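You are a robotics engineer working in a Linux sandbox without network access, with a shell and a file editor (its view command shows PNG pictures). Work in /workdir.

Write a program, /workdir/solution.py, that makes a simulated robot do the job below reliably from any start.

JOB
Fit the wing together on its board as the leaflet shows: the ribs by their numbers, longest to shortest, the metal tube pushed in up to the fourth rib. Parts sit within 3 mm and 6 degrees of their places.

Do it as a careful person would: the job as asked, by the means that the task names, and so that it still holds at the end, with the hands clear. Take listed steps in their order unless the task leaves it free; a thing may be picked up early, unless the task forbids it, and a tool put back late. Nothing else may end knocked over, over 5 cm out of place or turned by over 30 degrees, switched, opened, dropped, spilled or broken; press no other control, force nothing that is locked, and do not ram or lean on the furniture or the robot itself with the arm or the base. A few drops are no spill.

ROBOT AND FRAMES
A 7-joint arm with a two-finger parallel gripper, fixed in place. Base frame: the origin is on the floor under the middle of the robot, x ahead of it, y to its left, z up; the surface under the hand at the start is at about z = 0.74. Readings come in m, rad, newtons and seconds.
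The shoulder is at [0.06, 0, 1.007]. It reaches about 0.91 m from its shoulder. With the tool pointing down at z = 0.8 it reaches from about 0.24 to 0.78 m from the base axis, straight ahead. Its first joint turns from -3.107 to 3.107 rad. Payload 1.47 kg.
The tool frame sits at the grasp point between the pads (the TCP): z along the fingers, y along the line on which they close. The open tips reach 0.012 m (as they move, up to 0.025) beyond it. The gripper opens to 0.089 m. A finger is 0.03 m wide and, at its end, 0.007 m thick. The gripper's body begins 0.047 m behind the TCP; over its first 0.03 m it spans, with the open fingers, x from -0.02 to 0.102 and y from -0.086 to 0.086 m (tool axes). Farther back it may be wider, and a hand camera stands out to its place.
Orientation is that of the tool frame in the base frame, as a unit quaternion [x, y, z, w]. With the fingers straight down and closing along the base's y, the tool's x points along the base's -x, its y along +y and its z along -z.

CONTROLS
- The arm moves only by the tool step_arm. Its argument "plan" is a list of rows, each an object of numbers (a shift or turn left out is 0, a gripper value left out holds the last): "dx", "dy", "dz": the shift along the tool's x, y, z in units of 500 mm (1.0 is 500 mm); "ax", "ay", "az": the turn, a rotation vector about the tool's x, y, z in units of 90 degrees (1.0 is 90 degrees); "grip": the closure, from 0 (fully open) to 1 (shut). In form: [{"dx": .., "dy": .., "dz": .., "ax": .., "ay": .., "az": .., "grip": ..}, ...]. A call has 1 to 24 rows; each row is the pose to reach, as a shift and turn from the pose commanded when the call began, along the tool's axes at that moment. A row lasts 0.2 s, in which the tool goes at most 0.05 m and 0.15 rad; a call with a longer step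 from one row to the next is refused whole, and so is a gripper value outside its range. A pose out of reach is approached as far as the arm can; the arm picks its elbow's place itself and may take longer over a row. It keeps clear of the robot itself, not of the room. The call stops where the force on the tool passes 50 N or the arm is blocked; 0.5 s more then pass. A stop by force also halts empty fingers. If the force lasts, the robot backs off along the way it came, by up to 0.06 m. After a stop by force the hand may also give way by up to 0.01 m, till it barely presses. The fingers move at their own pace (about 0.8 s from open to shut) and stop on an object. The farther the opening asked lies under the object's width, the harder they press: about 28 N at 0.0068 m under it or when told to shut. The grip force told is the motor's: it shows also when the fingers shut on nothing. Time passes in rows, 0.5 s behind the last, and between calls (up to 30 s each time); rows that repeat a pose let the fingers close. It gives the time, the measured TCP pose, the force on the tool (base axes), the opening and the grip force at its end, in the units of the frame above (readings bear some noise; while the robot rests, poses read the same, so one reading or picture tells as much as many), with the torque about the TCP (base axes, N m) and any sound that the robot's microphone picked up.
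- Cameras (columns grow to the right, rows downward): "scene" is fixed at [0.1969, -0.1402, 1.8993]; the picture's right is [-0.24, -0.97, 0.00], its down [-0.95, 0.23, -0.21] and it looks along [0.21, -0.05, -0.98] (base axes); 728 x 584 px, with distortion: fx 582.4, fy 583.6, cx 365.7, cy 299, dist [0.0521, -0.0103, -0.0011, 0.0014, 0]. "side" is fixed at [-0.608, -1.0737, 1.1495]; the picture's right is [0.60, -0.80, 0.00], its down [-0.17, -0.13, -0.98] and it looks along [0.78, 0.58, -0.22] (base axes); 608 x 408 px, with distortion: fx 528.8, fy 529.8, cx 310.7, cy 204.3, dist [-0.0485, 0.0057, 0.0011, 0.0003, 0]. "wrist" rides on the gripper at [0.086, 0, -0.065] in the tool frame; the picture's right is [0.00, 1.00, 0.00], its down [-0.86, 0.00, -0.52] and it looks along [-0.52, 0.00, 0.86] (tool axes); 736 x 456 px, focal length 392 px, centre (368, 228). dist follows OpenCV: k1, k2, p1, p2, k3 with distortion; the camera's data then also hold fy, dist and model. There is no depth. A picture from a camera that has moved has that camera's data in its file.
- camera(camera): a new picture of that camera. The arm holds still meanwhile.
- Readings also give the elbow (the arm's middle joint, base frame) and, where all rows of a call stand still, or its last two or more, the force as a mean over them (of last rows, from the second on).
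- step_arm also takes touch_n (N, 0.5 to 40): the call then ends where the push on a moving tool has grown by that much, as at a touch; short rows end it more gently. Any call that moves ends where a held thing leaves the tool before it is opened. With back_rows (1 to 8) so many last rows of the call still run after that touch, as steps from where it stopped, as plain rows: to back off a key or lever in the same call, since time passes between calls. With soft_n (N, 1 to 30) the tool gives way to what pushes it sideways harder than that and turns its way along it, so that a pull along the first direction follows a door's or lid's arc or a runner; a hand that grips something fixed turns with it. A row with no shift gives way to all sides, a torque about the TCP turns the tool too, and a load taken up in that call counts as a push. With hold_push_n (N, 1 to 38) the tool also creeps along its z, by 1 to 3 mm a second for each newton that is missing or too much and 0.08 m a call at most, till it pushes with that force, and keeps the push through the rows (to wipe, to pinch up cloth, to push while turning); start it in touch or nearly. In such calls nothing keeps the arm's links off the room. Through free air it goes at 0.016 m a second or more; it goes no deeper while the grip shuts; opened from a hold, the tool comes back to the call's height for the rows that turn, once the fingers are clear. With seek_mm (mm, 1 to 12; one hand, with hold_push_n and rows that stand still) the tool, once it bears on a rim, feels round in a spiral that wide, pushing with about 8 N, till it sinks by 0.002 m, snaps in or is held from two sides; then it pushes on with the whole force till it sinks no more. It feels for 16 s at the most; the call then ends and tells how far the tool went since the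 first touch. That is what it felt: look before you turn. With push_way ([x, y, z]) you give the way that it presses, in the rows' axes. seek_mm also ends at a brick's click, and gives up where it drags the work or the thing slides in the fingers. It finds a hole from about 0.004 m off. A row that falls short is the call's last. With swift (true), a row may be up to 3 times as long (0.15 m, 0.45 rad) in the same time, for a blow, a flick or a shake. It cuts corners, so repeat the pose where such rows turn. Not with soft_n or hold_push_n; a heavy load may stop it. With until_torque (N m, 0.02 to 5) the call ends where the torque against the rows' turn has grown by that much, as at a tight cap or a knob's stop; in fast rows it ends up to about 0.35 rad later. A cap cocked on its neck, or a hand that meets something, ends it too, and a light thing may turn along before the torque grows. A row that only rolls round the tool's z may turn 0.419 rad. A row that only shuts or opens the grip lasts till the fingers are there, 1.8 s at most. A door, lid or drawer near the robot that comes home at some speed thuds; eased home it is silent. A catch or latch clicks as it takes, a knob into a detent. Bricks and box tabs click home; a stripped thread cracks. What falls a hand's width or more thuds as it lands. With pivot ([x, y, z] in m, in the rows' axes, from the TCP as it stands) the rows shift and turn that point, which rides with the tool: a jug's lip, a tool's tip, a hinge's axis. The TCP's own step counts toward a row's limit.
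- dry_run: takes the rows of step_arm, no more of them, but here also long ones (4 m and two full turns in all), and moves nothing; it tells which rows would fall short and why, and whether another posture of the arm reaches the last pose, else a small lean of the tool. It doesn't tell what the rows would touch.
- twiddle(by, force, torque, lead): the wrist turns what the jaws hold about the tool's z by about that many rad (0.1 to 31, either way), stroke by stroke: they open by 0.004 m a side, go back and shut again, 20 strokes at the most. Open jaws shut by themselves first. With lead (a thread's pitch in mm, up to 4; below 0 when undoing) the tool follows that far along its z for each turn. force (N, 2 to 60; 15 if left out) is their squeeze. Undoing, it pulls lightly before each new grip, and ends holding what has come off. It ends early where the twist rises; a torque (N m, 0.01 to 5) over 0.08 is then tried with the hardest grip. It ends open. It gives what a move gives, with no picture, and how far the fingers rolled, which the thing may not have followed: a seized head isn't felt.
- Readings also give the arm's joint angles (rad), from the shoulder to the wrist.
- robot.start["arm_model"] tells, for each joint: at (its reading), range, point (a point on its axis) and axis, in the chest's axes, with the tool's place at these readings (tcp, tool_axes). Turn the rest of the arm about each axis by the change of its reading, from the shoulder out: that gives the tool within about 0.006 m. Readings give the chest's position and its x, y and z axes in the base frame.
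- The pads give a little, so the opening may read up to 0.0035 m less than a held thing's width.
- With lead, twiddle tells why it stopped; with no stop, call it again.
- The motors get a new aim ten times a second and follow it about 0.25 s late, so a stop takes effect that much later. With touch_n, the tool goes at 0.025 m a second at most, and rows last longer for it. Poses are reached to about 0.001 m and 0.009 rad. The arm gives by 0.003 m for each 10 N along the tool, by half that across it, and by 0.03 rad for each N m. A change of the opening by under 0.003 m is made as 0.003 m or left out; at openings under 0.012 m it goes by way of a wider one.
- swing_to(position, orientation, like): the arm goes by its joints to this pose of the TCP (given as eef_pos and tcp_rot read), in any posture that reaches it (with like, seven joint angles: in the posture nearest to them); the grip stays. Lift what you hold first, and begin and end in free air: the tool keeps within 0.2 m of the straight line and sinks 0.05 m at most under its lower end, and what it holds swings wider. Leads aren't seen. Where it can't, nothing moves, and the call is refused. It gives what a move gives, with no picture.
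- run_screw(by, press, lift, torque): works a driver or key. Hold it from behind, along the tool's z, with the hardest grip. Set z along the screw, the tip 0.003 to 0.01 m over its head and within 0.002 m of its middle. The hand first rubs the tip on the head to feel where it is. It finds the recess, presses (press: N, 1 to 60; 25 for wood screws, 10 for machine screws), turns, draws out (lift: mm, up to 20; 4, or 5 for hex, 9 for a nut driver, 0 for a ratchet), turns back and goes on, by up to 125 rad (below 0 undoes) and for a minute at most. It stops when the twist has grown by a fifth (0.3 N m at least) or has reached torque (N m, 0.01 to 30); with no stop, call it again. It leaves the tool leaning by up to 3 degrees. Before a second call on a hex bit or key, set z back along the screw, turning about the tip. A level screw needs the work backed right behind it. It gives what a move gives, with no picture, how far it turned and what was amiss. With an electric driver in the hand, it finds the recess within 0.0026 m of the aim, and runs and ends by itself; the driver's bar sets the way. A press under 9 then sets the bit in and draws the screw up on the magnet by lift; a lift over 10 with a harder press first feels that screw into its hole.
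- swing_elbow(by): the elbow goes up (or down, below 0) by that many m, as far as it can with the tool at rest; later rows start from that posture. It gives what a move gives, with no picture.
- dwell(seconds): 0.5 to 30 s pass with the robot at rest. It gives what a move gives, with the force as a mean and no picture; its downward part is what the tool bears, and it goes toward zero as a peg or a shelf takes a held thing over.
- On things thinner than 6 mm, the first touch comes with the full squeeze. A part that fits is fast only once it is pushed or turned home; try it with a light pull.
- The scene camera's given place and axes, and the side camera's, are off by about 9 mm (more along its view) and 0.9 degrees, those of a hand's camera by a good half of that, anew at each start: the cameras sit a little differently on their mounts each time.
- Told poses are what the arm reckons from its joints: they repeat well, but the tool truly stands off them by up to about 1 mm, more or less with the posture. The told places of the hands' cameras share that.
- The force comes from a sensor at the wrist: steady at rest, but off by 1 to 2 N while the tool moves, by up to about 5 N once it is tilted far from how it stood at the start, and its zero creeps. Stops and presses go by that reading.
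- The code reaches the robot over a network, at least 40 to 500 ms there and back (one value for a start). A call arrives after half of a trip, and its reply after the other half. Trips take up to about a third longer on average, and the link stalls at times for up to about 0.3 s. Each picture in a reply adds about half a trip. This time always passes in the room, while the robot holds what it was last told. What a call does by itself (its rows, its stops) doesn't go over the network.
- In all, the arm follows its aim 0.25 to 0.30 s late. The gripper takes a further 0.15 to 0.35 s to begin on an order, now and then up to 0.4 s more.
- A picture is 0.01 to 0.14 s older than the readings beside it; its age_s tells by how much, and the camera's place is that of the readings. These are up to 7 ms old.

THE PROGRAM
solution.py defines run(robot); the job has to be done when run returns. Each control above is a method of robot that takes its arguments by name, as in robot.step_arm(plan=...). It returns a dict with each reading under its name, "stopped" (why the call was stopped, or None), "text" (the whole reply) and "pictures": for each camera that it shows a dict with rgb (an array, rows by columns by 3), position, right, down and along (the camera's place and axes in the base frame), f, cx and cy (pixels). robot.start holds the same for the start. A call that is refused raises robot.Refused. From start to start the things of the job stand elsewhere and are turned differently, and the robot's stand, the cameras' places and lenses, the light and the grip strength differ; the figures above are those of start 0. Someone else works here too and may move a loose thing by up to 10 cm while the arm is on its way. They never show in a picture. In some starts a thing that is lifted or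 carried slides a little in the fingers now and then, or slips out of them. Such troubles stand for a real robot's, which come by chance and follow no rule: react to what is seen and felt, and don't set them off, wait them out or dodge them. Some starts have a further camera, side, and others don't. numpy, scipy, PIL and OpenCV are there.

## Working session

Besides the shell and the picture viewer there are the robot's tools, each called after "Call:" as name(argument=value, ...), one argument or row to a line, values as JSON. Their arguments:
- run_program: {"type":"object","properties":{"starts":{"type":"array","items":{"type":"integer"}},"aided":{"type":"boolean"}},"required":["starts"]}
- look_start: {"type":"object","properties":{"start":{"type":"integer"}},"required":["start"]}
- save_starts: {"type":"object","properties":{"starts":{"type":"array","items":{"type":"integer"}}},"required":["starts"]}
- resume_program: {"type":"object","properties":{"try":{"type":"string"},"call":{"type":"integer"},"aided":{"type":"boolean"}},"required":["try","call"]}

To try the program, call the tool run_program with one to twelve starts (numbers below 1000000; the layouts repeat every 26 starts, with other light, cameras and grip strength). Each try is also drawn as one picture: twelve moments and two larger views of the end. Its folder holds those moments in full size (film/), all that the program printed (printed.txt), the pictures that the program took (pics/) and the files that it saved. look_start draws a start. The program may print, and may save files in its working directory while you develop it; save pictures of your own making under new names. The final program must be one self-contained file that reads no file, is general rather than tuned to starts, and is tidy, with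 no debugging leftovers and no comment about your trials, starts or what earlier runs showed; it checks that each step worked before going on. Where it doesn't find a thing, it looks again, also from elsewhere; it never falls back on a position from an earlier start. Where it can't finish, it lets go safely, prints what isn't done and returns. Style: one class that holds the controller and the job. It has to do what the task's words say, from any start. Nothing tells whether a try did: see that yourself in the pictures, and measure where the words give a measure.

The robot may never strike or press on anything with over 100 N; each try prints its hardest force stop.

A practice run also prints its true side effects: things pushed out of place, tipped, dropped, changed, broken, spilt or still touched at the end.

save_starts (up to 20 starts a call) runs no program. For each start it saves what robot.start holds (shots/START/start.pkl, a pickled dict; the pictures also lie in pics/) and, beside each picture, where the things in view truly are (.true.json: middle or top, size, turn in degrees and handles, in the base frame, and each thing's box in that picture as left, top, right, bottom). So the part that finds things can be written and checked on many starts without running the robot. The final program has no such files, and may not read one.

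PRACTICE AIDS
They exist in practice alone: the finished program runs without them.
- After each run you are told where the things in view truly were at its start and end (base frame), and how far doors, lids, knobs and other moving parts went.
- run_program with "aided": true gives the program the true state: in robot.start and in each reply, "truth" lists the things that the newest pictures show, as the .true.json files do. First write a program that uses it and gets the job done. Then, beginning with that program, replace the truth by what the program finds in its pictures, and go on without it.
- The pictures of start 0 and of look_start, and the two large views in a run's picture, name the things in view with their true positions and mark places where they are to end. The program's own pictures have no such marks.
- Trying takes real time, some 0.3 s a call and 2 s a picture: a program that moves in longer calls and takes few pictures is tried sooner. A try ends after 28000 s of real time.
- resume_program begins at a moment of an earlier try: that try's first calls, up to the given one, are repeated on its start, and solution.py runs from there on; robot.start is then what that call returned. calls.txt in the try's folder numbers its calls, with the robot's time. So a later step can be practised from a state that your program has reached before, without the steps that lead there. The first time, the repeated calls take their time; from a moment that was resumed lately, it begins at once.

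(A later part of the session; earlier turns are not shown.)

```bash
cd /workdir && ls -la . src && wc -l src/* && cat src/a_geometry.py
```

```text
.:
total 228
drwxr-xr-x  8 agent agent  4096 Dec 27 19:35 .
drwxr-xr-x 22 root  root   4096 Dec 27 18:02 ..
-rw-r--r--  1 agent agent  2442 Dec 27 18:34 base.py
-rw-r--r--  1 agent agent  3435 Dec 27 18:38 cal.py
-rw-r--r--  1 agent agent   216 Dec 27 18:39 cal_006_start11.npy
-rw-r--r--  1 agent agent   516 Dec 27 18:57 cal_006_start11.pkl
-rw-r--r--  1 agent agent   216 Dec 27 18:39 cal_007_start0.npy
-rw-r--r--  1 agent agent   516 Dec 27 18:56 cal_007_start0.pkl
-rw-r--r--  1 agent agent   439 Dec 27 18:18 geo.py
-rw-r--r--  1 agent agent  1702 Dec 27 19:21 lay.py
-rw-r--r--  1 agent agent 74629 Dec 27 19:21 layouts.pkl
-rw-r--r--  1 agent agent  1432 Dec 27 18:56 off.py
-rw-r--r--  1 agent agent  2157 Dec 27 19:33 off2.py
drwxr-xr-x  2 agent agent  4096 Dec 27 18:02 pics
-rw-r--r--  1 agent agent  1702 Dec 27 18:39 rect.py
drwxr-xr-x 21 agent agent  4096 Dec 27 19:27 runs
-rw-r--r--  1 agent agent   861 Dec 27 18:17 sheet.py
drwxr-xr-x 47 agent agent  4096 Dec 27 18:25 shots
-rw-r--r--  1 agent agent 35517 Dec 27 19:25 solution.py
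drwxr-xr-x  2 agent agent  4096 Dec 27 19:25 src
drwxr-xr-x  3 agent agent  4096 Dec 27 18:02 start0
-rw-r--r--  1 agent agent  1393 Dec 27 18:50 t1.py
-rw-r--r--  1 agent agent  1621 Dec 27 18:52 t2.py
-rw-r--r--  1 agent agent   867 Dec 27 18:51 t3.py
-rw-r--r--  1 agent agent  1536 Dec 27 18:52 t4.py
-rw-r--r--  1 agent agent  1592 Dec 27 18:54 t5.py
-rw-r--r--  1 agent agent   538 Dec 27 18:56 t6.py
-rw-r--r--  1 agent agent   727 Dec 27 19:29 t7.py
-rw-r--r--  1 agent agent  1114 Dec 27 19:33 t8.py
-rw-r--r--  1 agent agent   872 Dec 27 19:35 t9.py
drwxr-xr-x  2 agent agent  4096 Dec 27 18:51 v

src:
total 64
drwxr-xr-x 2 agent agent  4096 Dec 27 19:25 .
drwxr-xr-x 8 agent agent  4096 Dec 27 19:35 ..
-rw-r--r-- 1 agent agent 10792 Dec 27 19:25 a_geometry.py
-rw-r--r-- 1 agent agent 10955 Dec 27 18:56 b_vision.py
-rw-r--r-- 1 agent agent  6413 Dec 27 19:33 c_find.py
-rw-r--r-- 1 agent agent  7821 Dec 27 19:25 d_robot.py
-rw-r--r-- 1 agent agent  1365 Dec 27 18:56 x_dev.py
-rw-r--r-- 1 agent agent  4995 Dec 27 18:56 y_phys.py
-rw-r--r-- 1 agent agent  3116 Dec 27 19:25 y_survey.py
  258 src/a_geometry.py
  233 src/b_vision.py
  115 src/c_find.py
  163 src/d_robot.py
   25 src/x_dev.py
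   96 src/y_phys.py
   59 src/y_survey.py
  949 total
"""Assembles the glider wing on its building board.

Lengths are in mm and poses are 4 x 4 matrices.  The board's frame has its origin in the middle
of the top face, x (u) from root to tip and y (v) toward the leading edge.  A part's frame has
its origin in the middle of its underside, x along it and y across it, where the fingers close.
"""
from types import SimpleNamespace

import cv2
import numpy as np
from scipy.spatial.transform import Rotation

TABLE_Z = 740.0
BOARD_Z = 760.0
RACK_Z = 744.0
REST_Z = 752.0
SHOULDER = np.array([60.0, 0.0, 1007.0])
FULL_OPENING = 88.9
CAMERA_TILT = 0.5429
CRUISE_Z = 850.0


# ---------------------------------------------------------------- poses

def pose(x=0.0, y=0.0, z=0.0, yaw=0.0, pitch=0.0, roll=0.0):
    matrix = np.eye(4)
    matrix[:3, :3] = Rotation.from_euler('ZYX', [yaw, pitch, roll]).as_matrix()
    matrix[:3, 3] = x, y, z
    return matrix


def twist(step):
    """The pose made of a shift (mm) and a rotation vector (mrad)."""
    matrix = np.eye(4)
    matrix[:3, :3] = cv2.Rodrigues(np.array(step[3:], float) / 1000)[0]
    matrix[:3, 3] = step[:3]
    return matrix


def untwist(matrix):
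    return np.r_[matrix[:3, 3], Rotation.from_matrix(matrix[:3, :3]).as_rotvec() * 1000]


def inverse(matrix):
    result = np.eye(4)
    result[:3, :3] = matrix[:3, :3].T
    result[:3, 3] = -matrix[:3, :3].T @ matrix[:3, 3]
    return result


def apply(matrix, points):
    return np.asarray(points, float) @ matrix[:3, :3].T + matrix[:3, 3]


def raised(matrix, height):
    result = matrix.copy()
    result[2, 3] += height
    return result


def wrap(angle):
    return (angle + np.pi) % (2 * np.pi) - np.pi


def heading_of(matrix):
    return np.arctan2(matrix[1, 0], matrix[0, 0])


def bearing_of(point):
    return np.arctan2(point[1] - SHOULDER[1], point[0] - SHOULDER[0])


def hand(point, heading, lean=0.0, roll=0.0):
    """The tool pointing down, its camera toward heading and its fingers leaning that way."""
    return pose(*point, heading, -lean, np.pi + roll)


def fingertip(opening):
    """How far the fingertips reach beyond the TCP."""
    return np.sqrt(55.0 ** 2 - (35.465 - (FULL_OPENING - opening) / 2) ** 2) - 30.0


CAMERA = pose(86, 0, -65, 0, -CAMERA_TILT) @ pose(yaw=np.pi / 2)


def viewpoint(point, distance, heading, lean):
    """The tool's pose from which the camera looks straight at a point."""
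    tool = hand((0, 0, 0), heading, lean)
    tool[:3, 3] = point - apply(tool @ CAMERA, (0, 0, distance))
    return tool


def strain(tool):
    """How hard a pose is for the arm: 0 when easy, over 1 at the end of its reach or of its wrist's turn."""
    wrist = apply(tool, (0, 0, -247)) - SHOULDER
    axial = wrist @ tool[:3, 2]
    stretch = np.hypot(axial, np.sqrt(wrist @ wrist - axial ** 2) - 76)
    turn = abs(wrap(heading_of(tool) - bearing_of(tool[:3, 3])))
    return max(0.0, (stretch - 600) / 40, (230 - stretch) / 40, (turn - 2.3) / 0.6) ** 2


def path(start, end, stride):
    """Poses from start to end, a row apart, turning the way that the wrist's last joint allows."""
    ends = []
    for matrix in (start, end):
        yaw, pitch, roll = Rotation.from_matrix(matrix[:3, :3]).as_euler('ZYX')
        bearing = bearing_of(matrix[:3, 3])
        ends.append(np.r_[matrix[:3, 3], bearing + wrap(yaw - bearing), pitch, roll % (2 * np.pi)])
    change = ends[1] - ends[0]
    turn = abs(change[3]) * 0.4 + np.linalg.norm(change[3:]) * 0.6 + np.linalg.norm(change[4:]) * 0.5
    count = int(np.ceil(max(np.linalg.norm(change[:3]) / stride, turn / 0.14, 1e-6)))
    return [pose(*(ends[0] + change * (k + 1) / count)) for k in range(count)]


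def nearest_on_path(poses, point):
    """The pose along a path of poses that lies nearest to a point."""
    options = []
    for start, end in zip(poses, poses[1:]):
        step = untwist(inverse(start) @ end)
        share = apply(inverse(start), point) @ step[:3] / max(step[:3] @ step[:3], 1e-9)
        options.append(start @ twist(step * np.clip(share, 0, 1)))
    return min(options, key=lambda option: np.linalg.norm(option[:3, 3] - point))


# ---------------------------------------------------------------- shapes

def prism(outline, axis, low, high, spacing=2.5):
    """A polygon drawn out along an axis, with sample points on all its edges."""
    outline = np.array(outline, float)
    sides = np.roll(outline, -1, 0) - outline
    turn = np.sign(np.sum(outline[:, 0] * sides[:, 1] - outline[:, 1] * sides[:, 0]))
    normals = np.insert(turn * sides[:, ::-1] * [1, -1], axis, 0, 1)
    normals /= np.linalg.norm(normals, axis=1)[:, None]
    near, far = np.insert(outline, axis, low, 1), np.insert(outline, axis, high, 1)
    cap = np.eye(3)[axis]
    faces, samples = [near, far], []
    for i in range(len(outline)):
        j = (i + 1) % len(outline)
        faces.append(np.array([near[i], near[j], far[j], far[i]]))
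        for a, b, first, second in ((near[i], near[j], normals[i], -cap), (far[i], far[j], normals[i], cap),
                                    (near[i], far[i], normals[i], normals[i - 1])):
            length = np.linalg.norm(b - a)
            count = max(1, round(length / (spacing if length > 30 else spacing / 2)) - 1)
            for share in (np.arange(count) + 1) / (count + 1):
                samples.append([a + (b - a) * share, (b - a) / length, first, second])
    return SimpleNamespace(faces=faces, samples=np.array(samples), corners=np.vstack([near, far]))


def moved(shape, matrix):
    samples = shape.samples @ matrix[:3, :3].T
    samples[:, 0] += matrix[:3, 3]
    return SimpleNamespace(faces=[apply(matrix, face) for face in shape.faces], samples=samples,
                           corners=apply(matrix, shape.corners))


def joined(shapes):
    return SimpleNamespace(faces=[face for shape in shapes for face in shape.faces],
                           samples=np.vstack([shape.samples for shape in shapes]),
                           corners=np.vstack([shape.corners for shape in shapes]))


def slot(middle, width, mouth, floor):
    """Corners of a square slot, from low x to high x."""
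    a, b = middle - width / 2, middle + width / 2
    return [(a, mouth), (a, floor), (b, floor), (b, mouth)]


def chord(u):
    return 190 - 6 * (u + 159) / 44


def spar_shape(height, sweep):
    top = []
    for x in np.arange(-154, 155, 44) / np.cos(sweep):
        top += [(x - 3.1, height), (x - 2.2, height - 2), (x - 2.2, height / 2),
                (x + 2.2, height / 2), (x + 2.2, height - 2), (x + 3.1, height)]
    bottom = [(-166, 0)] + slot(-44, 9.2, 0, 3) + [(168, 0)]
    return prism(bottom + [(168, height)] + top[::-1] + [(-166, height)], 1, -2, 2)


def rib_top(c, x):
    s = ((c - 34) / 2 + 10.65 - x) / c
    return 1.4 * c * (0.2969 * np.sqrt(s) - 0.126 * s - 0.3516 * s ** 2 + 0.2843 * s ** 3 - 0.1015 * s ** 4)


def rib_shape(c):
    half, main = (c - 34) / 2, 0.22 * c - 6.35
    notch, floor = main + 20, rib_top(c, main + 20) - 9
    bottom = [(-half, 0)] + slot(main - 0.4 * c, 4.8, 0, 6) + slot(main, 4.6, 0, 7) + [(half, 0)]
    nose = [(x, rib_top(c, x)) for x in np.linspace(half, notch + 4.2, 4)]
    dip = [(notch + 3.25, floor + 7), (notch + 3.25, floor), (notch - 3.25, floor), (notch - 3.25, floor + 7.5)]
    back = [(x, rib_top(c, x)) for x in np.linspace(notch - 4.2, -half, 13)]
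    return prism(bottom + nose + dip + back, 1, -2, 2)


def tip_shape(low=0.0):
    flat = slot(-32.6, 5.4, 15, 2.5) + slot(26.1, 4.6, 15, 2.5) + slot(46.1, 7.5, 15, 6)
    arc = [(55.25, 15), (55.1, 9), (54, 4.4), (52, 0.6), (48, -3.5), (44, -6.25), (40, -8.3), (30, -11.6),
           (20, -13.55), (10, -14.65)]
    return prism(flat + arc + [(0, -15)] + [(-x, y) for x, y in arc[::-1]], 2, low, 16)


def box_outline(width, height):
    return [(-width / 2, 0), (width / 2, 0), (width / 2, height), (-width / 2, height)]


def make_parts():
    """The parts in the leaflet's order, each with its place on the board."""
    def part(name, kind, shape, place, face=None):
        length, width, height = np.ptp(shape.corners, axis=0)
        return SimpleNamespace(name=name, kind=kind, body=shape, shape=face or shape, place=place, length=length,
                               width=width, height=height, pose=None, fitted=False)

    nose = [(-4.5, 0), (3, 0), (4.5, 2), (4.5, 5.5), (1.8, 10.2), (-4.5, 14)]
    wedge = [(11, 0), (11, 8), (-11, 4), (-11, 0)]
    ring = [(4 * np.cos(a), 4 + 4 * np.sin(a)) for a in np.arange(16) * np.pi / 8]
    parts = [part('main spar', 'spar', spar_shape(14, 0), pose(-5, 40)),
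             part('rear spar', 'spar', spar_shape(12, 0.05449), pose(-5, -27.6, 0, 0.05449)),
             part('leading edge', 'edge', prism(nose, 0, -167, 167), pose(-5, 82.82, 0, -0.03816)),
             part('trailing edge', 'edge', prism(wedge, 0, -167, 167), pose(-5, -70.68, 0, 0.09787))]
    for i in range(8):
        u = -159 + 44 * i
        parts.append(part(f'rib {i + 1}', 'rib', rib_shape(chord(u)),
                          pose(u, 46.35 - 0.22 * chord(u), 0, np.pi / 2)))
    return parts + [
        part('carbon spar', 'carbon', prism(box_outline(6, 9), 0, -160, 160), pose(-5, 60, 12.5, 0, 0.021)),
        part('tip block', 'tip', tip_shape(), pose(166.7, 13.9, 0, np.pi / 2), tip_shape(15.99)),
        part('tube', 'tube', prism(ring, 0, -85, 85), pose(-114, 13, 8))]


def jig_blocks(parts):
    """The orange blocks that are glued to the board."""
    def block(length, top, at):
        return moved(prism([(0, 0), (5, 0), (5, top), (1.5, top), (0, top - 1.5)], 0, -length / 2, length / 2), at)

    blocks = []
    for part in parts[:4]:
        top = 7 if part.height > 10 else 4.5
        for x in np.array([-132, 132]) / part.place[0, 0]:
            for turn in (0, np.pi):
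                blocks.append(block(12, top, part.place @ pose(x, yaw=turn) @ pose(y=part.width / 2 + 0.35)))
        if part.kind == 'spar':
            blocks.append(moved(prism(box_outline(16, 2.6), 0, -4, 4), part.place @ pose(-44)))
        else:
            for turn in (-np.pi / 2, np.pi / 2):
                blocks.append(block(part.width, top, part.place @ pose(yaw=turn) @ pose(y=167.5)))
    return blocks + [block(16, 7, pose(182.4, 14, 0, -np.pi / 2))]


def plan_lines():
    """Sample points and directions on the lines that are printed on the board."""
    ends = [((u, 40 + 0.28 * chord(u), 0), (u, 40 - 0.72 * chord(u), 0)) for u in range(-159, 150, 44)]
    ends += [((-170, 40 + k * chord(-170), 0), (160, 40 + k * chord(160), 0)) for k in (0, -0.4, 0.28, -0.72)]
    samples = []
    for a, b in np.array(ends, float):
        length = np.linalg.norm(b - a)
        samples += [[a + (b - a) * s / length - [0, 0.17, 0], (b - a) / length] for s in np.arange(1.5, length, 3)]
    return np.array(samples)
```

```bash
cd /workdir && cat src/b_vision.py src/c_find.py
```

```text
# ---------------------------------------------------------------- pictures

TABLE_TINT = np.array([-0.28, -0.21])


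def tint_of(colours):
    """Log ratios of red and of blue to green."""
    logs = np.log(colours + 4)
    return logs[..., 0] - logs[..., 1], logs[..., 2] - logs[..., 1]


def white_balance(rgb):
    """Gains that give the green table its true tint, or None if the picture shows no table."""
    colours = cv2.blur(rgb, (5, 5))[::4, ::4].reshape(-1, 3).astype(np.float32)
    red, blue = tint_of(colours)
    green = (red < -0.06) & (blue < -0.08) & (red + blue < -0.33) & (colours[:, 1] > 40)
    if green.mean() < 0.05:
        return None
    shift = TABLE_TINT - [np.median(red[green]), np.median(blue[green])]
    return np.exp([shift[0], 0, shift[1]]).astype(np.float32)


def is_table(colours):
    red, blue = tint_of(colours)
    return (red < -0.1) & (blue < -0.05) & (colours[..., 1] > 12)


def is_paper(colours, white):
    red, blue = tint_of(colours)
    return (red - blue < 0.19) & (red > -0.13) & (colours[..., 1] > 0.35 * white)


def is_kind(colours, kind, white):
    """Whether colours can be those of a part of this kind."""
    red, blue = tint_of(colours)
    if kind == 'block':
        return (red > 0.3) & (red - blue > 0.7)
    if kind == 'tip':
        return (red > 0.5) & (blue > -0.4) & (colours[..., 0] > 0.25 * white)
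    if kind == 'carbon':
        return (red > -0.1) & (red - blue < 0.2) & (colours[..., 1] < 0.55 * white)
    if kind == 'tube':
        return (red > -0.1) & (red - blue < 0.2)
    if kind == 'edge':
        return (red > -0.04) & (red < 0.3) & (red - blue > 0.12) & (colours[..., 1] > 0.2 * white)
    return (red > 0.02) & (red < 0.62) & (red - blue > 0.25)


def make_view(picture, position, opening, gains):
    """A picture with the tool's pose; the picture's axes tell the tool's turn more finely than the readings."""
    axes = Rotation.from_matrix(np.array([picture['right'], picture['down'], picture['along']]).T).as_matrix()
    tool = pose(*position)
    tool[:3, :3] = axes @ CAMERA[:3, :3].T
    image = np.asarray(picture['rgb']).astype(np.float32) * gains
    table = is_table(cv2.blur(image, (3, 3)))
    white = min(250.0, 1.75 * np.median(image[..., 1][table])) if table.mean() > 0.01 else 200.0
    return SimpleNamespace(image=image, camera=tool @ CAMERA, tool=tool, opening=opening, white=white,
                           focal=picture['f'], centre=np.array([picture['cx'], picture['cy']]) - 0.5, free=None,
                           board=None)


def project(view, points):
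    """Pixels of points that are given in the camera's frame."""
    return points[..., :2] / np.maximum(points[..., 2:], 5) * view.focal + view.centre


def paint(view, shape, relation, scale=1):
    """The mask of a shape whose pose in the camera's frame is relation."""
    mask = np.zeros(np.array(view.image.shape[:2]) * scale, np.uint8)
    for face in shape.faces:
        points = apply(relation, face)
        if points[:, 2].min() < 10:
            points = clip_near(points)
        if len(points):
            pixels = (project(view, points) + 0.5) * scale - 0.5
            cv2.fillPoly(mask, [np.round(pixels * 16).astype(np.int32)], 1, shift=4)
    return mask


def clip_near(points, near=10):
    kept = []
    for a, b in zip(points, np.roll(points, -1, 0)):
        if a[2] >= near:
            kept.append(a)
        if (a[2] >= near) != (b[2] >= near):
            kept.append(a + (b - a) * (near - a[2]) / (b[2] - a[2]))
    return np.array(kept)


def unhidden(view, mount):
    """The mask of the pixels that the fingers leave free."""
    end, half = fingertip(view.opening), view.opening / 2
    fingers = [prism([(side * half, end), (side * (half + 7.5), end), (side * (half + 9), end - 17),
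                      (side * (half + 13), end - 17), (side * (half + 24), end - 70), (side * half, end - 70)],
                     0, -15.5, 15.5, 50) for side in (-1, 1)]
    mask = paint(view, joined(fingers), inverse(CAMERA @ mount))
    mask[[0, -1]] = 0
    free = cv2.dilate(mask, np.ones((9, 9), np.uint8)) == 0
    free[:2], free[-2:], free[:, :2], free[:, -2:] = False, False, False, False
    return free


def read_mask(mask, pixels):
    """A mask's values at pixels; False outside the picture."""
    cells = np.round(pixels).astype(int)
    inside = (cells >= 0).all(-1) & (cells < mask.shape[::-1]).all(-1)
    cells = np.where(inside[..., None], cells, 0)
    return inside & (mask[cells[..., 1], cells[..., 0]] > 0)


def read_image(view, pixels):
    pixels = pixels.astype(np.float32)
    return cv2.remap(view.image, pixels[..., 0], pixels[..., 1], cv2.INTER_LINEAR, borderMode=cv2.BORDER_REPLICATE)


def crosswise(view, points, directions, relation):
    """Pixels of points on edges, and unit vectors across those edges in the picture."""
    pixels = project(view, apply(relation, points))
    along = project(view, apply(relation, points + 0.1 * directions)) - pixels
    along /= np.linalg.norm(along, axis=1)[:, None] + 1e-12
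    return pixels, along[:, ::-1] * [1, -1]


def outline(view, shape, relation):
    """The visible points of a shape's outline: in its frame, as pixels, and their outward normals."""
    eye = inverse(relation)[:3, 3]
    points, directions, first, second = shape.samples.transpose(1, 0, 2)
    rim = ((eye - points) * first).sum(1) * ((eye - points) * second).sum(1) < 0
    rim &= apply(relation, points)[:, 2] > 20
    points = points[rim]
    pixels, normals = crosswise(view, points, directions[rim], relation)
    mask = paint(view, shape, relation, 2)
    ahead, behind = (read_mask(mask, (pixels + side * normals) * 2 + 0.5) for side in (1.2, -1.2))
    normals[ahead] *= -1
    keep = (ahead != behind) & read_mask(view.free, pixels)
    return points[keep], pixels[keep], normals[keep]


def profiles(view, pixels, normals, offsets, spread=1):
    """Colours along the normals, and whether the fingers leave them free."""
    spots = pixels[:, None] + normals[:, None] * offsets[:, None]
    sideways = (normals[:, ::-1] * [1, -1])[:, None]
    colours = np.mean([read_image(view, spots + k * sideways) for k in range(-spread, spread + 1)], 0)
    return colours, read_mask(view.free, spots)


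NO_MARKS = np.zeros((0, 3)), np.zeros((0, 2)), np.zeros((0, 2))


def contrast(inner, outer):
    """Weights that tell two lights apart, mainly by tint, as shading changes their brightness."""
    change, mean = outer - inner, outer + inner
    share = (change * mean).sum(-1, keepdims=True) / ((mean * mean).sum(-1, keepdims=True) + 1e-12)
    weights = change - 0.96 * share * mean
    return weights, np.maximum((weights * change).sum(-1), 1e-12)


def outline_marks(view, shape, kind, relation, reach):
    """Points of a shape's outline, each with the nearest place where the picture shows that outline."""
    points, pixels, normals = outline(view, shape, relation)
    if not len(points):
        return NO_MARKS
    offsets = np.arange(-reach - 4, reach + 4.1, 0.5)
    colours, free = profiles(view, pixels, normals, offsets)
    body = is_kind(colours, kind, view.white) & free
    if kind == 'tip':
        ground = ~body & (colours[..., 0] - colours[..., 1] < 0.15 * view.white)
    else:
        ground = is_table(colours) | is_paper(colours, view.white) & read_mask(view.board, pixels)[:, None]
    ground &= free & ~body
    light = (colours / 255) ** 2.2
    at = np.arange(8, len(offsets) - 8)
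    steep = contrast(np.roll(light, 2, 1), np.roll(light, -2, 1))[1]
    edge = (steep[:, at] >= steep[:, at - 1]) & (steep[:, at] > steep[:, at + 1])
    edge &= steep[:, at] > 0.12 * contrast(light[:, at - 6], light[:, at + 6])[1]
    edge &= (ground[:, at + 4] | ground[:, at + 7]) & (body[:, at - 3] | body[:, at - 6]) & ~ground[:, at - 3]
    found = edge.any(1)
    best = at[np.where(edge, np.abs(offsets[at]), np.inf).argmin(1)][found]
    window = np.take_along_axis(light[found], (best[:, None] + np.arange(-5, 6))[..., None], 1)
    inner, outer = window[:, :2].mean(1), window[:, -2:].mean(1)
    weights, total = contrast(inner, outer)
    level = ((window - inner[:, None]) * weights[:, None]).sum(2) / total[:, None]
    shift = offsets[best] - 2.75 + 0.5 * (1 - np.clip(2 * level - 0.5, 0, 1)).sum(1)
    return points[found], pixels[found] + normals[found] * shift[:, None], normals[found]


def line_marks(view, lines, relation, reach):
    """Points of the printed lines, each with the place where the picture shows a line."""
    pixels, normals = crosswise(view, lines[:, 0], lines[:, 1], relation)
    keep = read_mask(view.free, pixels) & (apply(relation, lines[:, 0])[:, 2] > 20)
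    if not keep.any():
        return NO_MARKS
    points, pixels, normals = lines[keep, 0], pixels[keep], normals[keep]
    offsets = np.arange(-reach - 4, reach + 4.1, 0.5)
    colours, free = profiles(view, pixels, normals, offsets, 3)
    red = colours[..., 0]
    paper = is_paper(colours, view.white) & free
    depth = np.minimum(red[:, :-14], red[:, 14:]) - red[:, 7:-7]
    depth *= paper[:, :-14] & paper[:, 14:] & (np.abs(red[:, :-14] - red[:, 14:]) < 0.06 * view.white)
    depth *= colours[:, 7:-7, 2] > red[:, 7:-7] - 0.04 * view.white
    best, rows = depth.argmax(1), np.arange(len(depth))
    window = np.take_along_axis(red, best[:, None] + np.arange(15), 1)
    ink = np.clip(np.linspace(window[:, 0], window[:, -1], 15, axis=1) - window, 0, None) ** 2
    shift = offsets[best] + 0.5 * (ink * np.arange(15)).sum(1) / (ink.sum(1) + 1e-6)
    found = depth[rows, best] > 0.03 * view.white
    return points[found], (pixels + normals * shift[:, None])[found], normals[found]


def adjust(views, relate, gauge, spreads, reaches):
    """Fits unknowns so that a model meets the pictures.

    relate(unknowns) gives the model's pose in each camera's frame, gauge(view, relation, reach) the marks,
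    and spreads how far each unknown may be from zero.  Also returns how many marks agree.
    """
    spreads = np.array(spreads, float)
    unknowns = np.zeros(len(spreads))

    def misses(values):
        return np.concatenate([((project(view, apply(relation, points)) - pixels) * normals).sum(1)
                               for view, relation, (points, pixels, normals) in zip(views, relate(values), marks)])

    for reach in reaches:
        marks = [gauge(view, relation, reach) for view, relation in zip(views, relate(unknowns))]
        now = misses(unknowns)
        slopes = np.array([misses(unknowns + step) - now for step in np.eye(len(spreads)) * 0.1]).T * 10
        step = np.zeros(len(spreads))
        for scale in np.geomspace(reach, reach / 5, 5):
            weighted = slopes.T / (1 + ((now + slopes @ step) / scale) ** 2)
            step = -np.linalg.solve(weighted @ slopes + np.diag(spreads ** -2), weighted @ now + unknowns / spreads ** 2)
        unknowns = unknowns + step
    return unknowns, int((np.abs(misses(unknowns)) < 1.0).sum())


# ---------------------------------------------------------------- finding things

def on_plane(view, pixels, height):
    """Where the rays through pixels meet a level plane."""
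    rays = np.c_[(pixels - view.centre) / view.focal, np.ones(len(pixels))] @ view.camera[:3, :3].T
    return view.camera[:3, 3] + rays * ((height - view.camera[2, 3]) / np.minimum(rays[:, 2], -0.05))[:, None]


def match_blocks(view, blocks):
    """The board's rough pose from the pattern of its orange blocks, or None."""
    colours = cv2.blur(view.image, (2, 2))
    red, blue = tint_of(colours)
    orange = (red > 0.4) & (blue < -0.4) & (colours[..., 0] > 0.4 * view.white) & view.free
    _, _, stats, middles = cv2.connectedComponentsWithStats(orange.astype(np.uint8))
    spots = on_plane(view, middles[stats[:, 4] >= 5][1:], BOARD_Z + 4)[:, :2]
    if not 6 <= len(spots) <= 120:
        return None
    spots = spots[:, 0] + 1j * spots[:, 1]
    model = np.array([complex(*block.corners.mean(0)[:2]) for block in blocks])
    best, result = 5.5, None
    for yaw in np.radians(np.arange(0, 360, 1.5)):
        shifts = (spots[:, None] - model * np.exp(1j * yaw))
        trials = shifts.ravel()
        scores = np.exp(-np.abs(shifts - trials[:, None, None]).min(2) ** 2 / 50).sum(1)
        if scores.max() > best:
            best, middle = scores.max(), trials[scores.argmax()]
            result = pose(middle.real, middle.imag, BOARD_Z, yaw)
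    return result


def materials(view):
    """A map of the picture for each material: 1 where it shows, -1 where something else does, 0 where unknown."""
    colours = cv2.GaussianBlur(view.image, (0, 0), 0.7)
    table = is_table(colours) & view.free
    if table.mean() > 0.02:
        weight = cv2.blur(table.astype(np.float32), (81, 81))[..., None]
        light = cv2.blur(colours * table[..., None], (81, 81)) + 0.03 * np.median(colours[table], 0)
        colours = colours * (weight + 0.03) / light * np.exp([TABLE_TINT[0], 0, TABLE_TINT[1]]) * 115
    red, blue = tint_of(colours)
    level, warmth = colours[..., 1] / 200, red - blue
    grey = (red > -0.1) & (warmth < 0.23)
    span = np.ones((int(16 * view.focal / (view.camera[2, 3] - BOARD_Z)) | 1,) * 2, np.uint8)
    beyond = cv2.morphologyEx((grey & view.free & (view.board == 0)).astype(np.uint8), cv2.MORPH_OPEN, span)
    beyond = cv2.morphologyEx(cv2.dilate(beyond, span), cv2.MORPH_CLOSE, span, iterations=3) > 0
    wood = (red > -0.02) & (red < 0.72) & (warmth > 0.2)
    masks = dict(rib=wood, edge=wood & (red < 0.19) & (level > 0.6) & (warmth < 0.8),
                 spar=wood & ((red > 0.16) | (level < 0.6)), tip=(red > 0.75) & (blue > -0.4) & (level > 0.08),
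                 carbon=grey & (level < np.where(view.board, 0.4, 0.75)), tube=grey & (level > 0.35) & (view.board == 0))
    return {kind: np.where(mask & ~beyond, 1, -1).astype(np.float32) * view.clear for kind, mask in masks.items()}


def lay_flat(view, layer, height, cell):
    """A map of the picture as seen from above on a level plane, and the place of the map's middle."""
    middle = on_plane(view, view.centre[None], height)[0]
    half = int(min(1.15 * np.linalg.norm(middle - view.camera[:3, 3]), 500) / cell)
    grid = np.arange(-half, half + 1) * cell
    points = np.dstack([*np.meshgrid(grid, grid), np.zeros((len(grid),) * 2)]) + middle
    pixels = project(view, apply(view.seen, points)).astype(np.float32)
    return cv2.remap(layer, pixels[..., 0], pixels[..., 1], cv2.INTER_LINEAR), middle


def find_bars(view, layer, length, width, height, least, cell=2.0):
    """Poses of rectangles that are filled with a material and have little of it round them, best first."""
    flat, middle = lay_flat(view, layer, height, cell)
    half = len(flat) // 2
    inner = [int(size / cell) | 1 for size in (length - 4, width - 2)]
    boxes = [inner, (inner[0] + 14, inner[1]), (inner[0], inner[1] + 10), (inner[0], inner[1] + 14)]
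    peaks = []
    for angle in np.arange(0, 180, 1.0 if length > 10 * width else 2.0):
        turned = cv2.warpAffine(flat, cv2.getRotationMatrix2D((half, half), angle, 1), flat.shape)
        bar, longer, wide, wider = (cv2.boxFilter(turned, -1, box, normalize=False) for box in boxes)
        fill = bar / np.prod(inner)
        score = fill - 0.15 * (longer - bar) / (14 * inner[1]) - 0.4 * (wider - wide) / (4 * inner[0])
        score[fill < least] = 0
        while score.max() > least + 0.2:
            row, column = np.unravel_index(score.argmax(), score.shape)
            place = pose(*middle, np.radians(angle)) @ pose((column - half) * cell, (row - half) * cell)
            peaks.append((score[row, column], place))
            score[max(0, row - inner[1] - 4):row + inner[1] + 5] = 0
    found = []
    for _, place in sorted(peaks, key=lambda peak: -peak[0]):
        if not any(overlap(place, other, length, width + 12) for other in found):
            found.append(place)
    return found


def overlap(place, other, length, width):
    """Whether two rectangles lie along each other."""
    x, y, _ = apply(inverse(other) @ place, np.outer(np.linspace(-0.5, 0.5, 9), (length, 0, 0))).T
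    return ((abs(x) < length / 2) & (abs(y) < width)).mean() > 0.3


def fit(part, guess, views, spreads, reaches=(8, 4, 2.5, 2)):
    """The pose near a guess at which a part's outline meets the pictures, and how many of its points agree."""
    values, count = adjust(views, lambda x: [view.seen @ guess @ twist(x) for view in views],
                           lambda view, relation, reach: outline_marks(view, part.shape, part.kind, relation, reach),
                           spreads, reaches)
    return guess @ twist(values), count


def cover(view, layer, shape, place):
    """The area of a shape's silhouette that shows a material, less the area that does not."""
    mask = paint(view, shape, view.seen @ place, 3)
    return float((cv2.resize(mask.astype(np.float32), layer.shape[::-1], interpolation=cv2.INTER_AREA) * layer).sum())


def likeness(view, layer, shape, place):
    """1 where a material fills a shape's silhouette and is nowhere round it, 0 where nothing sets it off."""
    mask = paint(view, shape, view.seen @ place)
    ring = cv2.dilate(mask, np.ones((9, 9), np.uint8)) > cv2.dilate(mask, np.ones((5, 5), np.uint8))
    if mask.sum() < 50 or not ring.any():
        return 0.0
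    return float(layer[mask > 0].mean() - layer[ring].mean()) / 2
```

```bash
cd /workdir && cat src/d_robot.py src/x_dev.py src/y_survey.py
```

```text
# ---------------------------------------------------------------- the job

class WingBuilder:
    """Moves the arm, looks through the hand's camera and fits the parts."""

    def __init__(self, robot):
        self.robot = robot
        self.reply = robot.start
        self.aim = self.measured()
        self.parts = make_parts()
        self.blocks = jig_blocks(self.parts)
        self.jig = joined(self.blocks)
        self.lines = plan_lines()
        self.sheet = prism(box_outline(235, 0.1), 0, -210, 210, 50)
        self.gains = None
        self.mount = np.eye(4)
        self.board = None

    # ------------------------------------------------------------ the arm

    def measured(self):
        matrix = np.eye(4)
        matrix[:3, :3] = Rotation.from_quat(self.reply['tcp_rot']).as_matrix()
        matrix[:3, 3] = np.array(self.reply['eef_pos']) * 1000
        return matrix

    def opening(self):
        return self.reply['opening'] * 1000

    def force(self):
        return np.array(self.reply['ft_force'], float)

    def follow(self, poses, opening=None, **options):
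        """Runs through the poses, one a row; returns whether the last was reached."""
        for first in range(0, len(poses), 24):
            batch = poses[first:first + 24]
            rows = []
            for target in batch:
                step = untwist(inverse(self.aim) @ target) / ([500] * 3 + [500 * np.pi] * 3)
                rows.append(dict(zip(('dx', 'dy', 'dz', 'ax', 'ay', 'az'), map(float, step))))
                if opening is not None:
                    rows[-1]['grip'] = float(np.clip(1 - opening / FULL_OPENING, 0, 1))
            self.reply = self.robot.step_arm(plan=rows, **options)
            self.trace(batch[-1], options)  #DEV
            here = self.measured()
            if 'lies on the row' in self.reply['text']:
                self.aim = nearest_on_path([self.aim] + batch, here[:3, 3])
                return False
            if self.reply['stopped'] or 'out of reach' in self.reply['text']:
                self.aim = here
                return False
            self.aim = batch[-1]
        return True

    def move(self, *targets, opening=None, stride=45.0, **options):
        poses = [self.aim]
        for target in targets:
            poses += path(poses[-1], target, stride)
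        return self.follow(poses[1:], opening, **options)

    def set_opening(self, opening):
        self.follow([self.aim], opening)

    def swing(self, target):
        """Goes by the joints into the elbow-up posture, which also makes the commanded pose known exactly."""
        bearing = bearing_of(target[:3, 3])
        like = [bearing, -0.2, 0, 2.0, 0, 1.3, wrap(bearing - heading_of(target))]
        try:
            self.reply = self.robot.swing_to(position=list(target[:3, 3] / 1000), like=list(map(float, like)),
                                             orientation=list(Rotation.from_matrix(target[:3, :3]).as_quat()))
        except self.robot.Refused as error:
            self.note('swing refused', error)  #DEV
            return False
        self.trace(target, 'swing')  #DEV
        self.aim = self.measured() if self.reply['stopped'] else target
        return not self.reply['stopped']

    def travel(self, target, clearance=CRUISE_Z, opening=None):
        """Up, across and down to the target."""
        start = raised(self.aim, max(0.0, clearance - self.aim[2, 3]))
        end = raised(target, max(0.0, clearance - target[2, 3]))
        if start[2, 3] > self.aim[2, 3] and opening is not None and not self.move(start):
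            return False
        return self.move(start, end, target, opening=opening)

    # ------------------------------------------------------------ the camera

    def photo(self):
        self.reply = self.robot.dwell(seconds=0.5)
        picture = self.robot.camera(camera='wrist')['pictures']['wrist']
        self.keep(picture)  #DEV
        return self.view_of(picture)

    def view_of(self, picture):
        if self.gains is None:
            self.gains = white_balance(picture['rgb'])
        gains = np.ones(3, np.float32) if self.gains is None else self.gains
        return self.masked(make_view(picture, self.measured()[:3, 3], self.opening(), gains))

    def masked(self, view):
        view.free = unhidden(view, self.mount)
        if self.board is None:
            view.board = view.free
        else:
            view.board = paint(view, self.sheet, self.seen(view) @ self.board)
        return view

    def seen(self, view):
        """The base frame's pose in the frame of the view's camera."""
        return inverse(view.camera @ self.mount)

    def look(self, point, distance, heading, lean=0.0, opening=None):
        self.travel(viewpoint(point, distance, heading, lean), opening=opening)
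        return self.photo()

    def board_marks(self, view, relation, reach):
        marks = line_marks(view, self.lines, relation, reach), outline_marks(view, self.jig, 'block', relation, reach)
        return [np.vstack(pair) for pair in zip(*marks)]

    def find_board(self):
        """Finds the board and, from several views of it, how the camera sits on the hand."""
        view = self.view_of(self.robot.start['pictures']['wrist'])
        rough = match_blocks(view, view.camera, self.blocks)
        for bearing in (0.35, -0.3, 0.9, -0.9, 0.0, 1.5, -1.5):
            if rough is None:
                self.swing(viewpoint(apply(pose(*SHOULDER[:2], BOARD_Z, bearing), (420, 0, 0)), 380, bearing, 0.3))
                view = self.photo()
                rough = match_blocks(view, view.camera, self.blocks)
            if rough is not None:
                self.swing(viewpoint(rough[:3, 3], 330, heading_of(rough) + np.pi / 2, 0.3))
                view = self.photo()
                rough = match_blocks(view, view.camera, self.blocks)
            if rough is not None:
                break
        self.note('rough', None if rough is None else (rough[:3, 3].round(), np.degrees(heading_of(rough))))  #DEV
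        along, views = heading_of(rough), [view]
        for u, v, distance, turn, lean in ((-90, 0, 190, 0, 0), (-110, 0, 170, -1, 0), (110, 0, 170, -1, 0),
                                           (90, 0, 170, 0, 0.1), (120, 0, 190, 1, 0), (-100, 0, 170, 1, 0)):
            views.append(self.look(apply(rough, (u, v, 0)), distance, along + (1 + turn) * np.pi / 2, lean))

        def board_at(values):
            return rough @ twist([*values[6:9], 0, 0, values[9]])

        values, count = adjust(views, lambda x: [inverse(view.camera @ twist(x[:6])) @ board_at(x) for view in views],
                               self.board_marks, [10, 10, 10, 15, 15, 15, 10, 10, 3, 20], (30, 20, 12, 6, 3, 2))
        self.mount, self.board = twist(values[:6]), board_at(values)
        self.note('calibrated', values.round(2), count, self.board[:3, 3].round(2), np.degrees(heading_of(self.board)).round(2))  #DEV

    def board_in(self, view):
        """The board's pose as this view shows it, free of the arm's own errors."""
        values, count = adjust([view], lambda x: [self.seen(view) @ self.board @ twist(x)], self.board_marks,
                               [1, 1, 0.2, 0.5, 0.5, 2], (6, 3, 2))
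        self.note('board', values.round(2), count)  #DEV
        return self.board @ twist(values) if count > 60 else self.board

    def fit(self, part, guess, views, spreads, reaches=(8, 4, 2.5, 2)):
        values, count = adjust(views, lambda x: [self.seen(view) @ guess @ twist(x) for view in views],
                               lambda view, relation, reach: outline_marks(view, part.shape, part.kind, relation, reach),
                               spreads, reaches)
        self.note('fit', part.name, values.round(2), count)  #DEV
        return guess @ twist(values), count


import pickle, time
np.set_printoptions(suppress=True, linewidth=220, precision=2)


class Dev(WingBuilder):
    shots = 0

    def note(self, *a):
        print(f"[{self.reply['time_s']:.0f}]", *a)

    def trace(self, target, options):
        r = self.reply
        e = untwist(inverse(target) @ self.measured())
        t = r['text'].split('\n')
        extra = [l for l in t if not any(l.startswith(k) for k in ('time_s', 'eef_pos', 'tcp_rot', 'ft_force', 'moment', 'opening', 'grasp_force', 'joint angles', 'elbow', 'chest', 'joints allow'))]
        print(f"   ~{r['time_s']:.1f} at {target[:3, 3].round(1)} h{np.degrees(heading_of(target)):.0f} e{e.round(1)} F{r['ft_force']} M{r['moment']} o{r['opening'] * 1000:.1f} g{r['grasp_force']} {options or ''} {' | '.join(extra)[:260]}")

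    def keep(self, picture):
        self.shots += 1
        v = make_view(picture, self.measured()[:3, 3], 0, 1)
        print(f"   #pic {self.shots} e{untwist(inverse(self.aim) @ v.tool).round(1)} j{self.reply['joint angles']}")
        pickle.dump(dict(picture=picture, position=self.measured()[:3, 3], aim=self.aim, opening=self.opening(), mount=self.mount, board=self.board, gains=self.gains, truth=self.reply.get('truth'),
                         parts=[(p.name, p.pose, p.fitted) for p in self.parts], time=self.reply['time_s']), open(f'p{self.shots}.pkl', 'wb'))


class Survey(Dev):
    HAND = np.array([(0, 0, 25), (115, 25, -60), (115, -25, -60), (115, 0, -110), (0, 60, -60), (0, -60, -60), (0, 0, -150), (0, 0, -300)])

    def intrusion(self, points):
        u, v, z = apply(inverse(self.board), points).T
        return max(0.0, np.min([270 - abs(u), v - 220 - 0.25 * z, 260 - z], 0).max())

    def choose(self, options):
        return min(options, key=lambda o: o[0] + 3 * strain(o[1]) + self.intrusion(apply(o[1], self.HAND)) / 5)[1]

    def overhead(self, point, distance):
        b = bearing_of(point)
        return self.choose([(abs(lean - CAMERA_TILT) * 2 + abs(turn), viewpoint(point, distance, b + turn, lean)) for lean in (0.2, 0.35, CAMERA_TILT, 0.7, 0.9) for turn in (0, 0.4, -0.4)])

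    def truth(self, part):
        for t in self.known:
            name = {'joiner tube': 'tube', 'wing tip block': 'tip block'}.get(t['name'], t['name']); yaw = np.radians(t['yaw'])
            if name == 'plywood rib': name = 'rib %d' % round((156 - t['size'][1] * 1000) / 6 + 1); yaw += np.pi / 2
            if name == 'tip block': yaw += np.pi / 2
            if name == part.name:
                return pose(t['centre'][0] * 1000, t['centre'][1] * 1000, t['centre'][2] * 1000 - part.height / 2, yaw)

    def snap(self, tool, tag):
        self.note('TAG', self.shots + 1, tag, 'strain', round(strain(tool), 2))
        self.travel(tool, 900)
        picture = None
        self.reply = self.robot.dwell(seconds=0.5)
        r = self.robot.camera(camera='wrist')
        self.reply['truth'] = r.get('truth'); self.keep(r['pictures']['wrist'])
        self.known = list(r.get('truth') or []) + self.known
        if self.shots == 8: print(r.keys(), r['text'][:400], {k: v for k, v in r['pictures']['wrist'].items() if k != 'rgb'})

    def work(self):
        self.known = list(self.robot.start['truth'])
        self.find_board()
        for u, v in ((-420, 0), (0, 60), (430, 40)):
            self.snap(self.overhead(apply(self.board, (u, v, -10)), 430), 'wide')
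        for part in self.parts[:4] + [self.parts[12], self.parts[14]]:
            T = self.truth(part)
            if T is None: self.note('no truth', part.name); continue
            mid = apply(T, (0, 0, part.height / 2))
            opts = [(c + 0.2 * abs(wrap(h - heading_of(self.aim))), viewpoint(mid, 230 if part.kind != 'tube' else 190, h, lean)) for h in heading_of(T) + np.array([1, -1]) * np.pi / 2 for c, lean in ((0, -0.1), (0.3, 0.05), (0.8, 0.2), (1.5, 1.05))]
            self.snap(self.choose(opts), part.name)
        R = [self.truth(p) for p in self.parts[4:12]]; R = [r for r in R if r is not None]
        if R:
            mid = np.mean([r[:3, 3] for r in R], 0)
            self.snap(self.choose([(abs(lean - CAMERA_TILT) * 2, viewpoint(mid, 240, heading_of(R[0]), lean)) for lean in (0.3, CAMERA_TILT, 0.7)]), 'rack')
        T = self.truth(self.parts[13])
        if T is not None: self.snap(self.overhead(T[:3, 3], 220), 'tip')


def run(robot):
    try:
        Survey(robot).work()
    except Exception:
        import traceback; traceback.print_exc()
    print('end')
```

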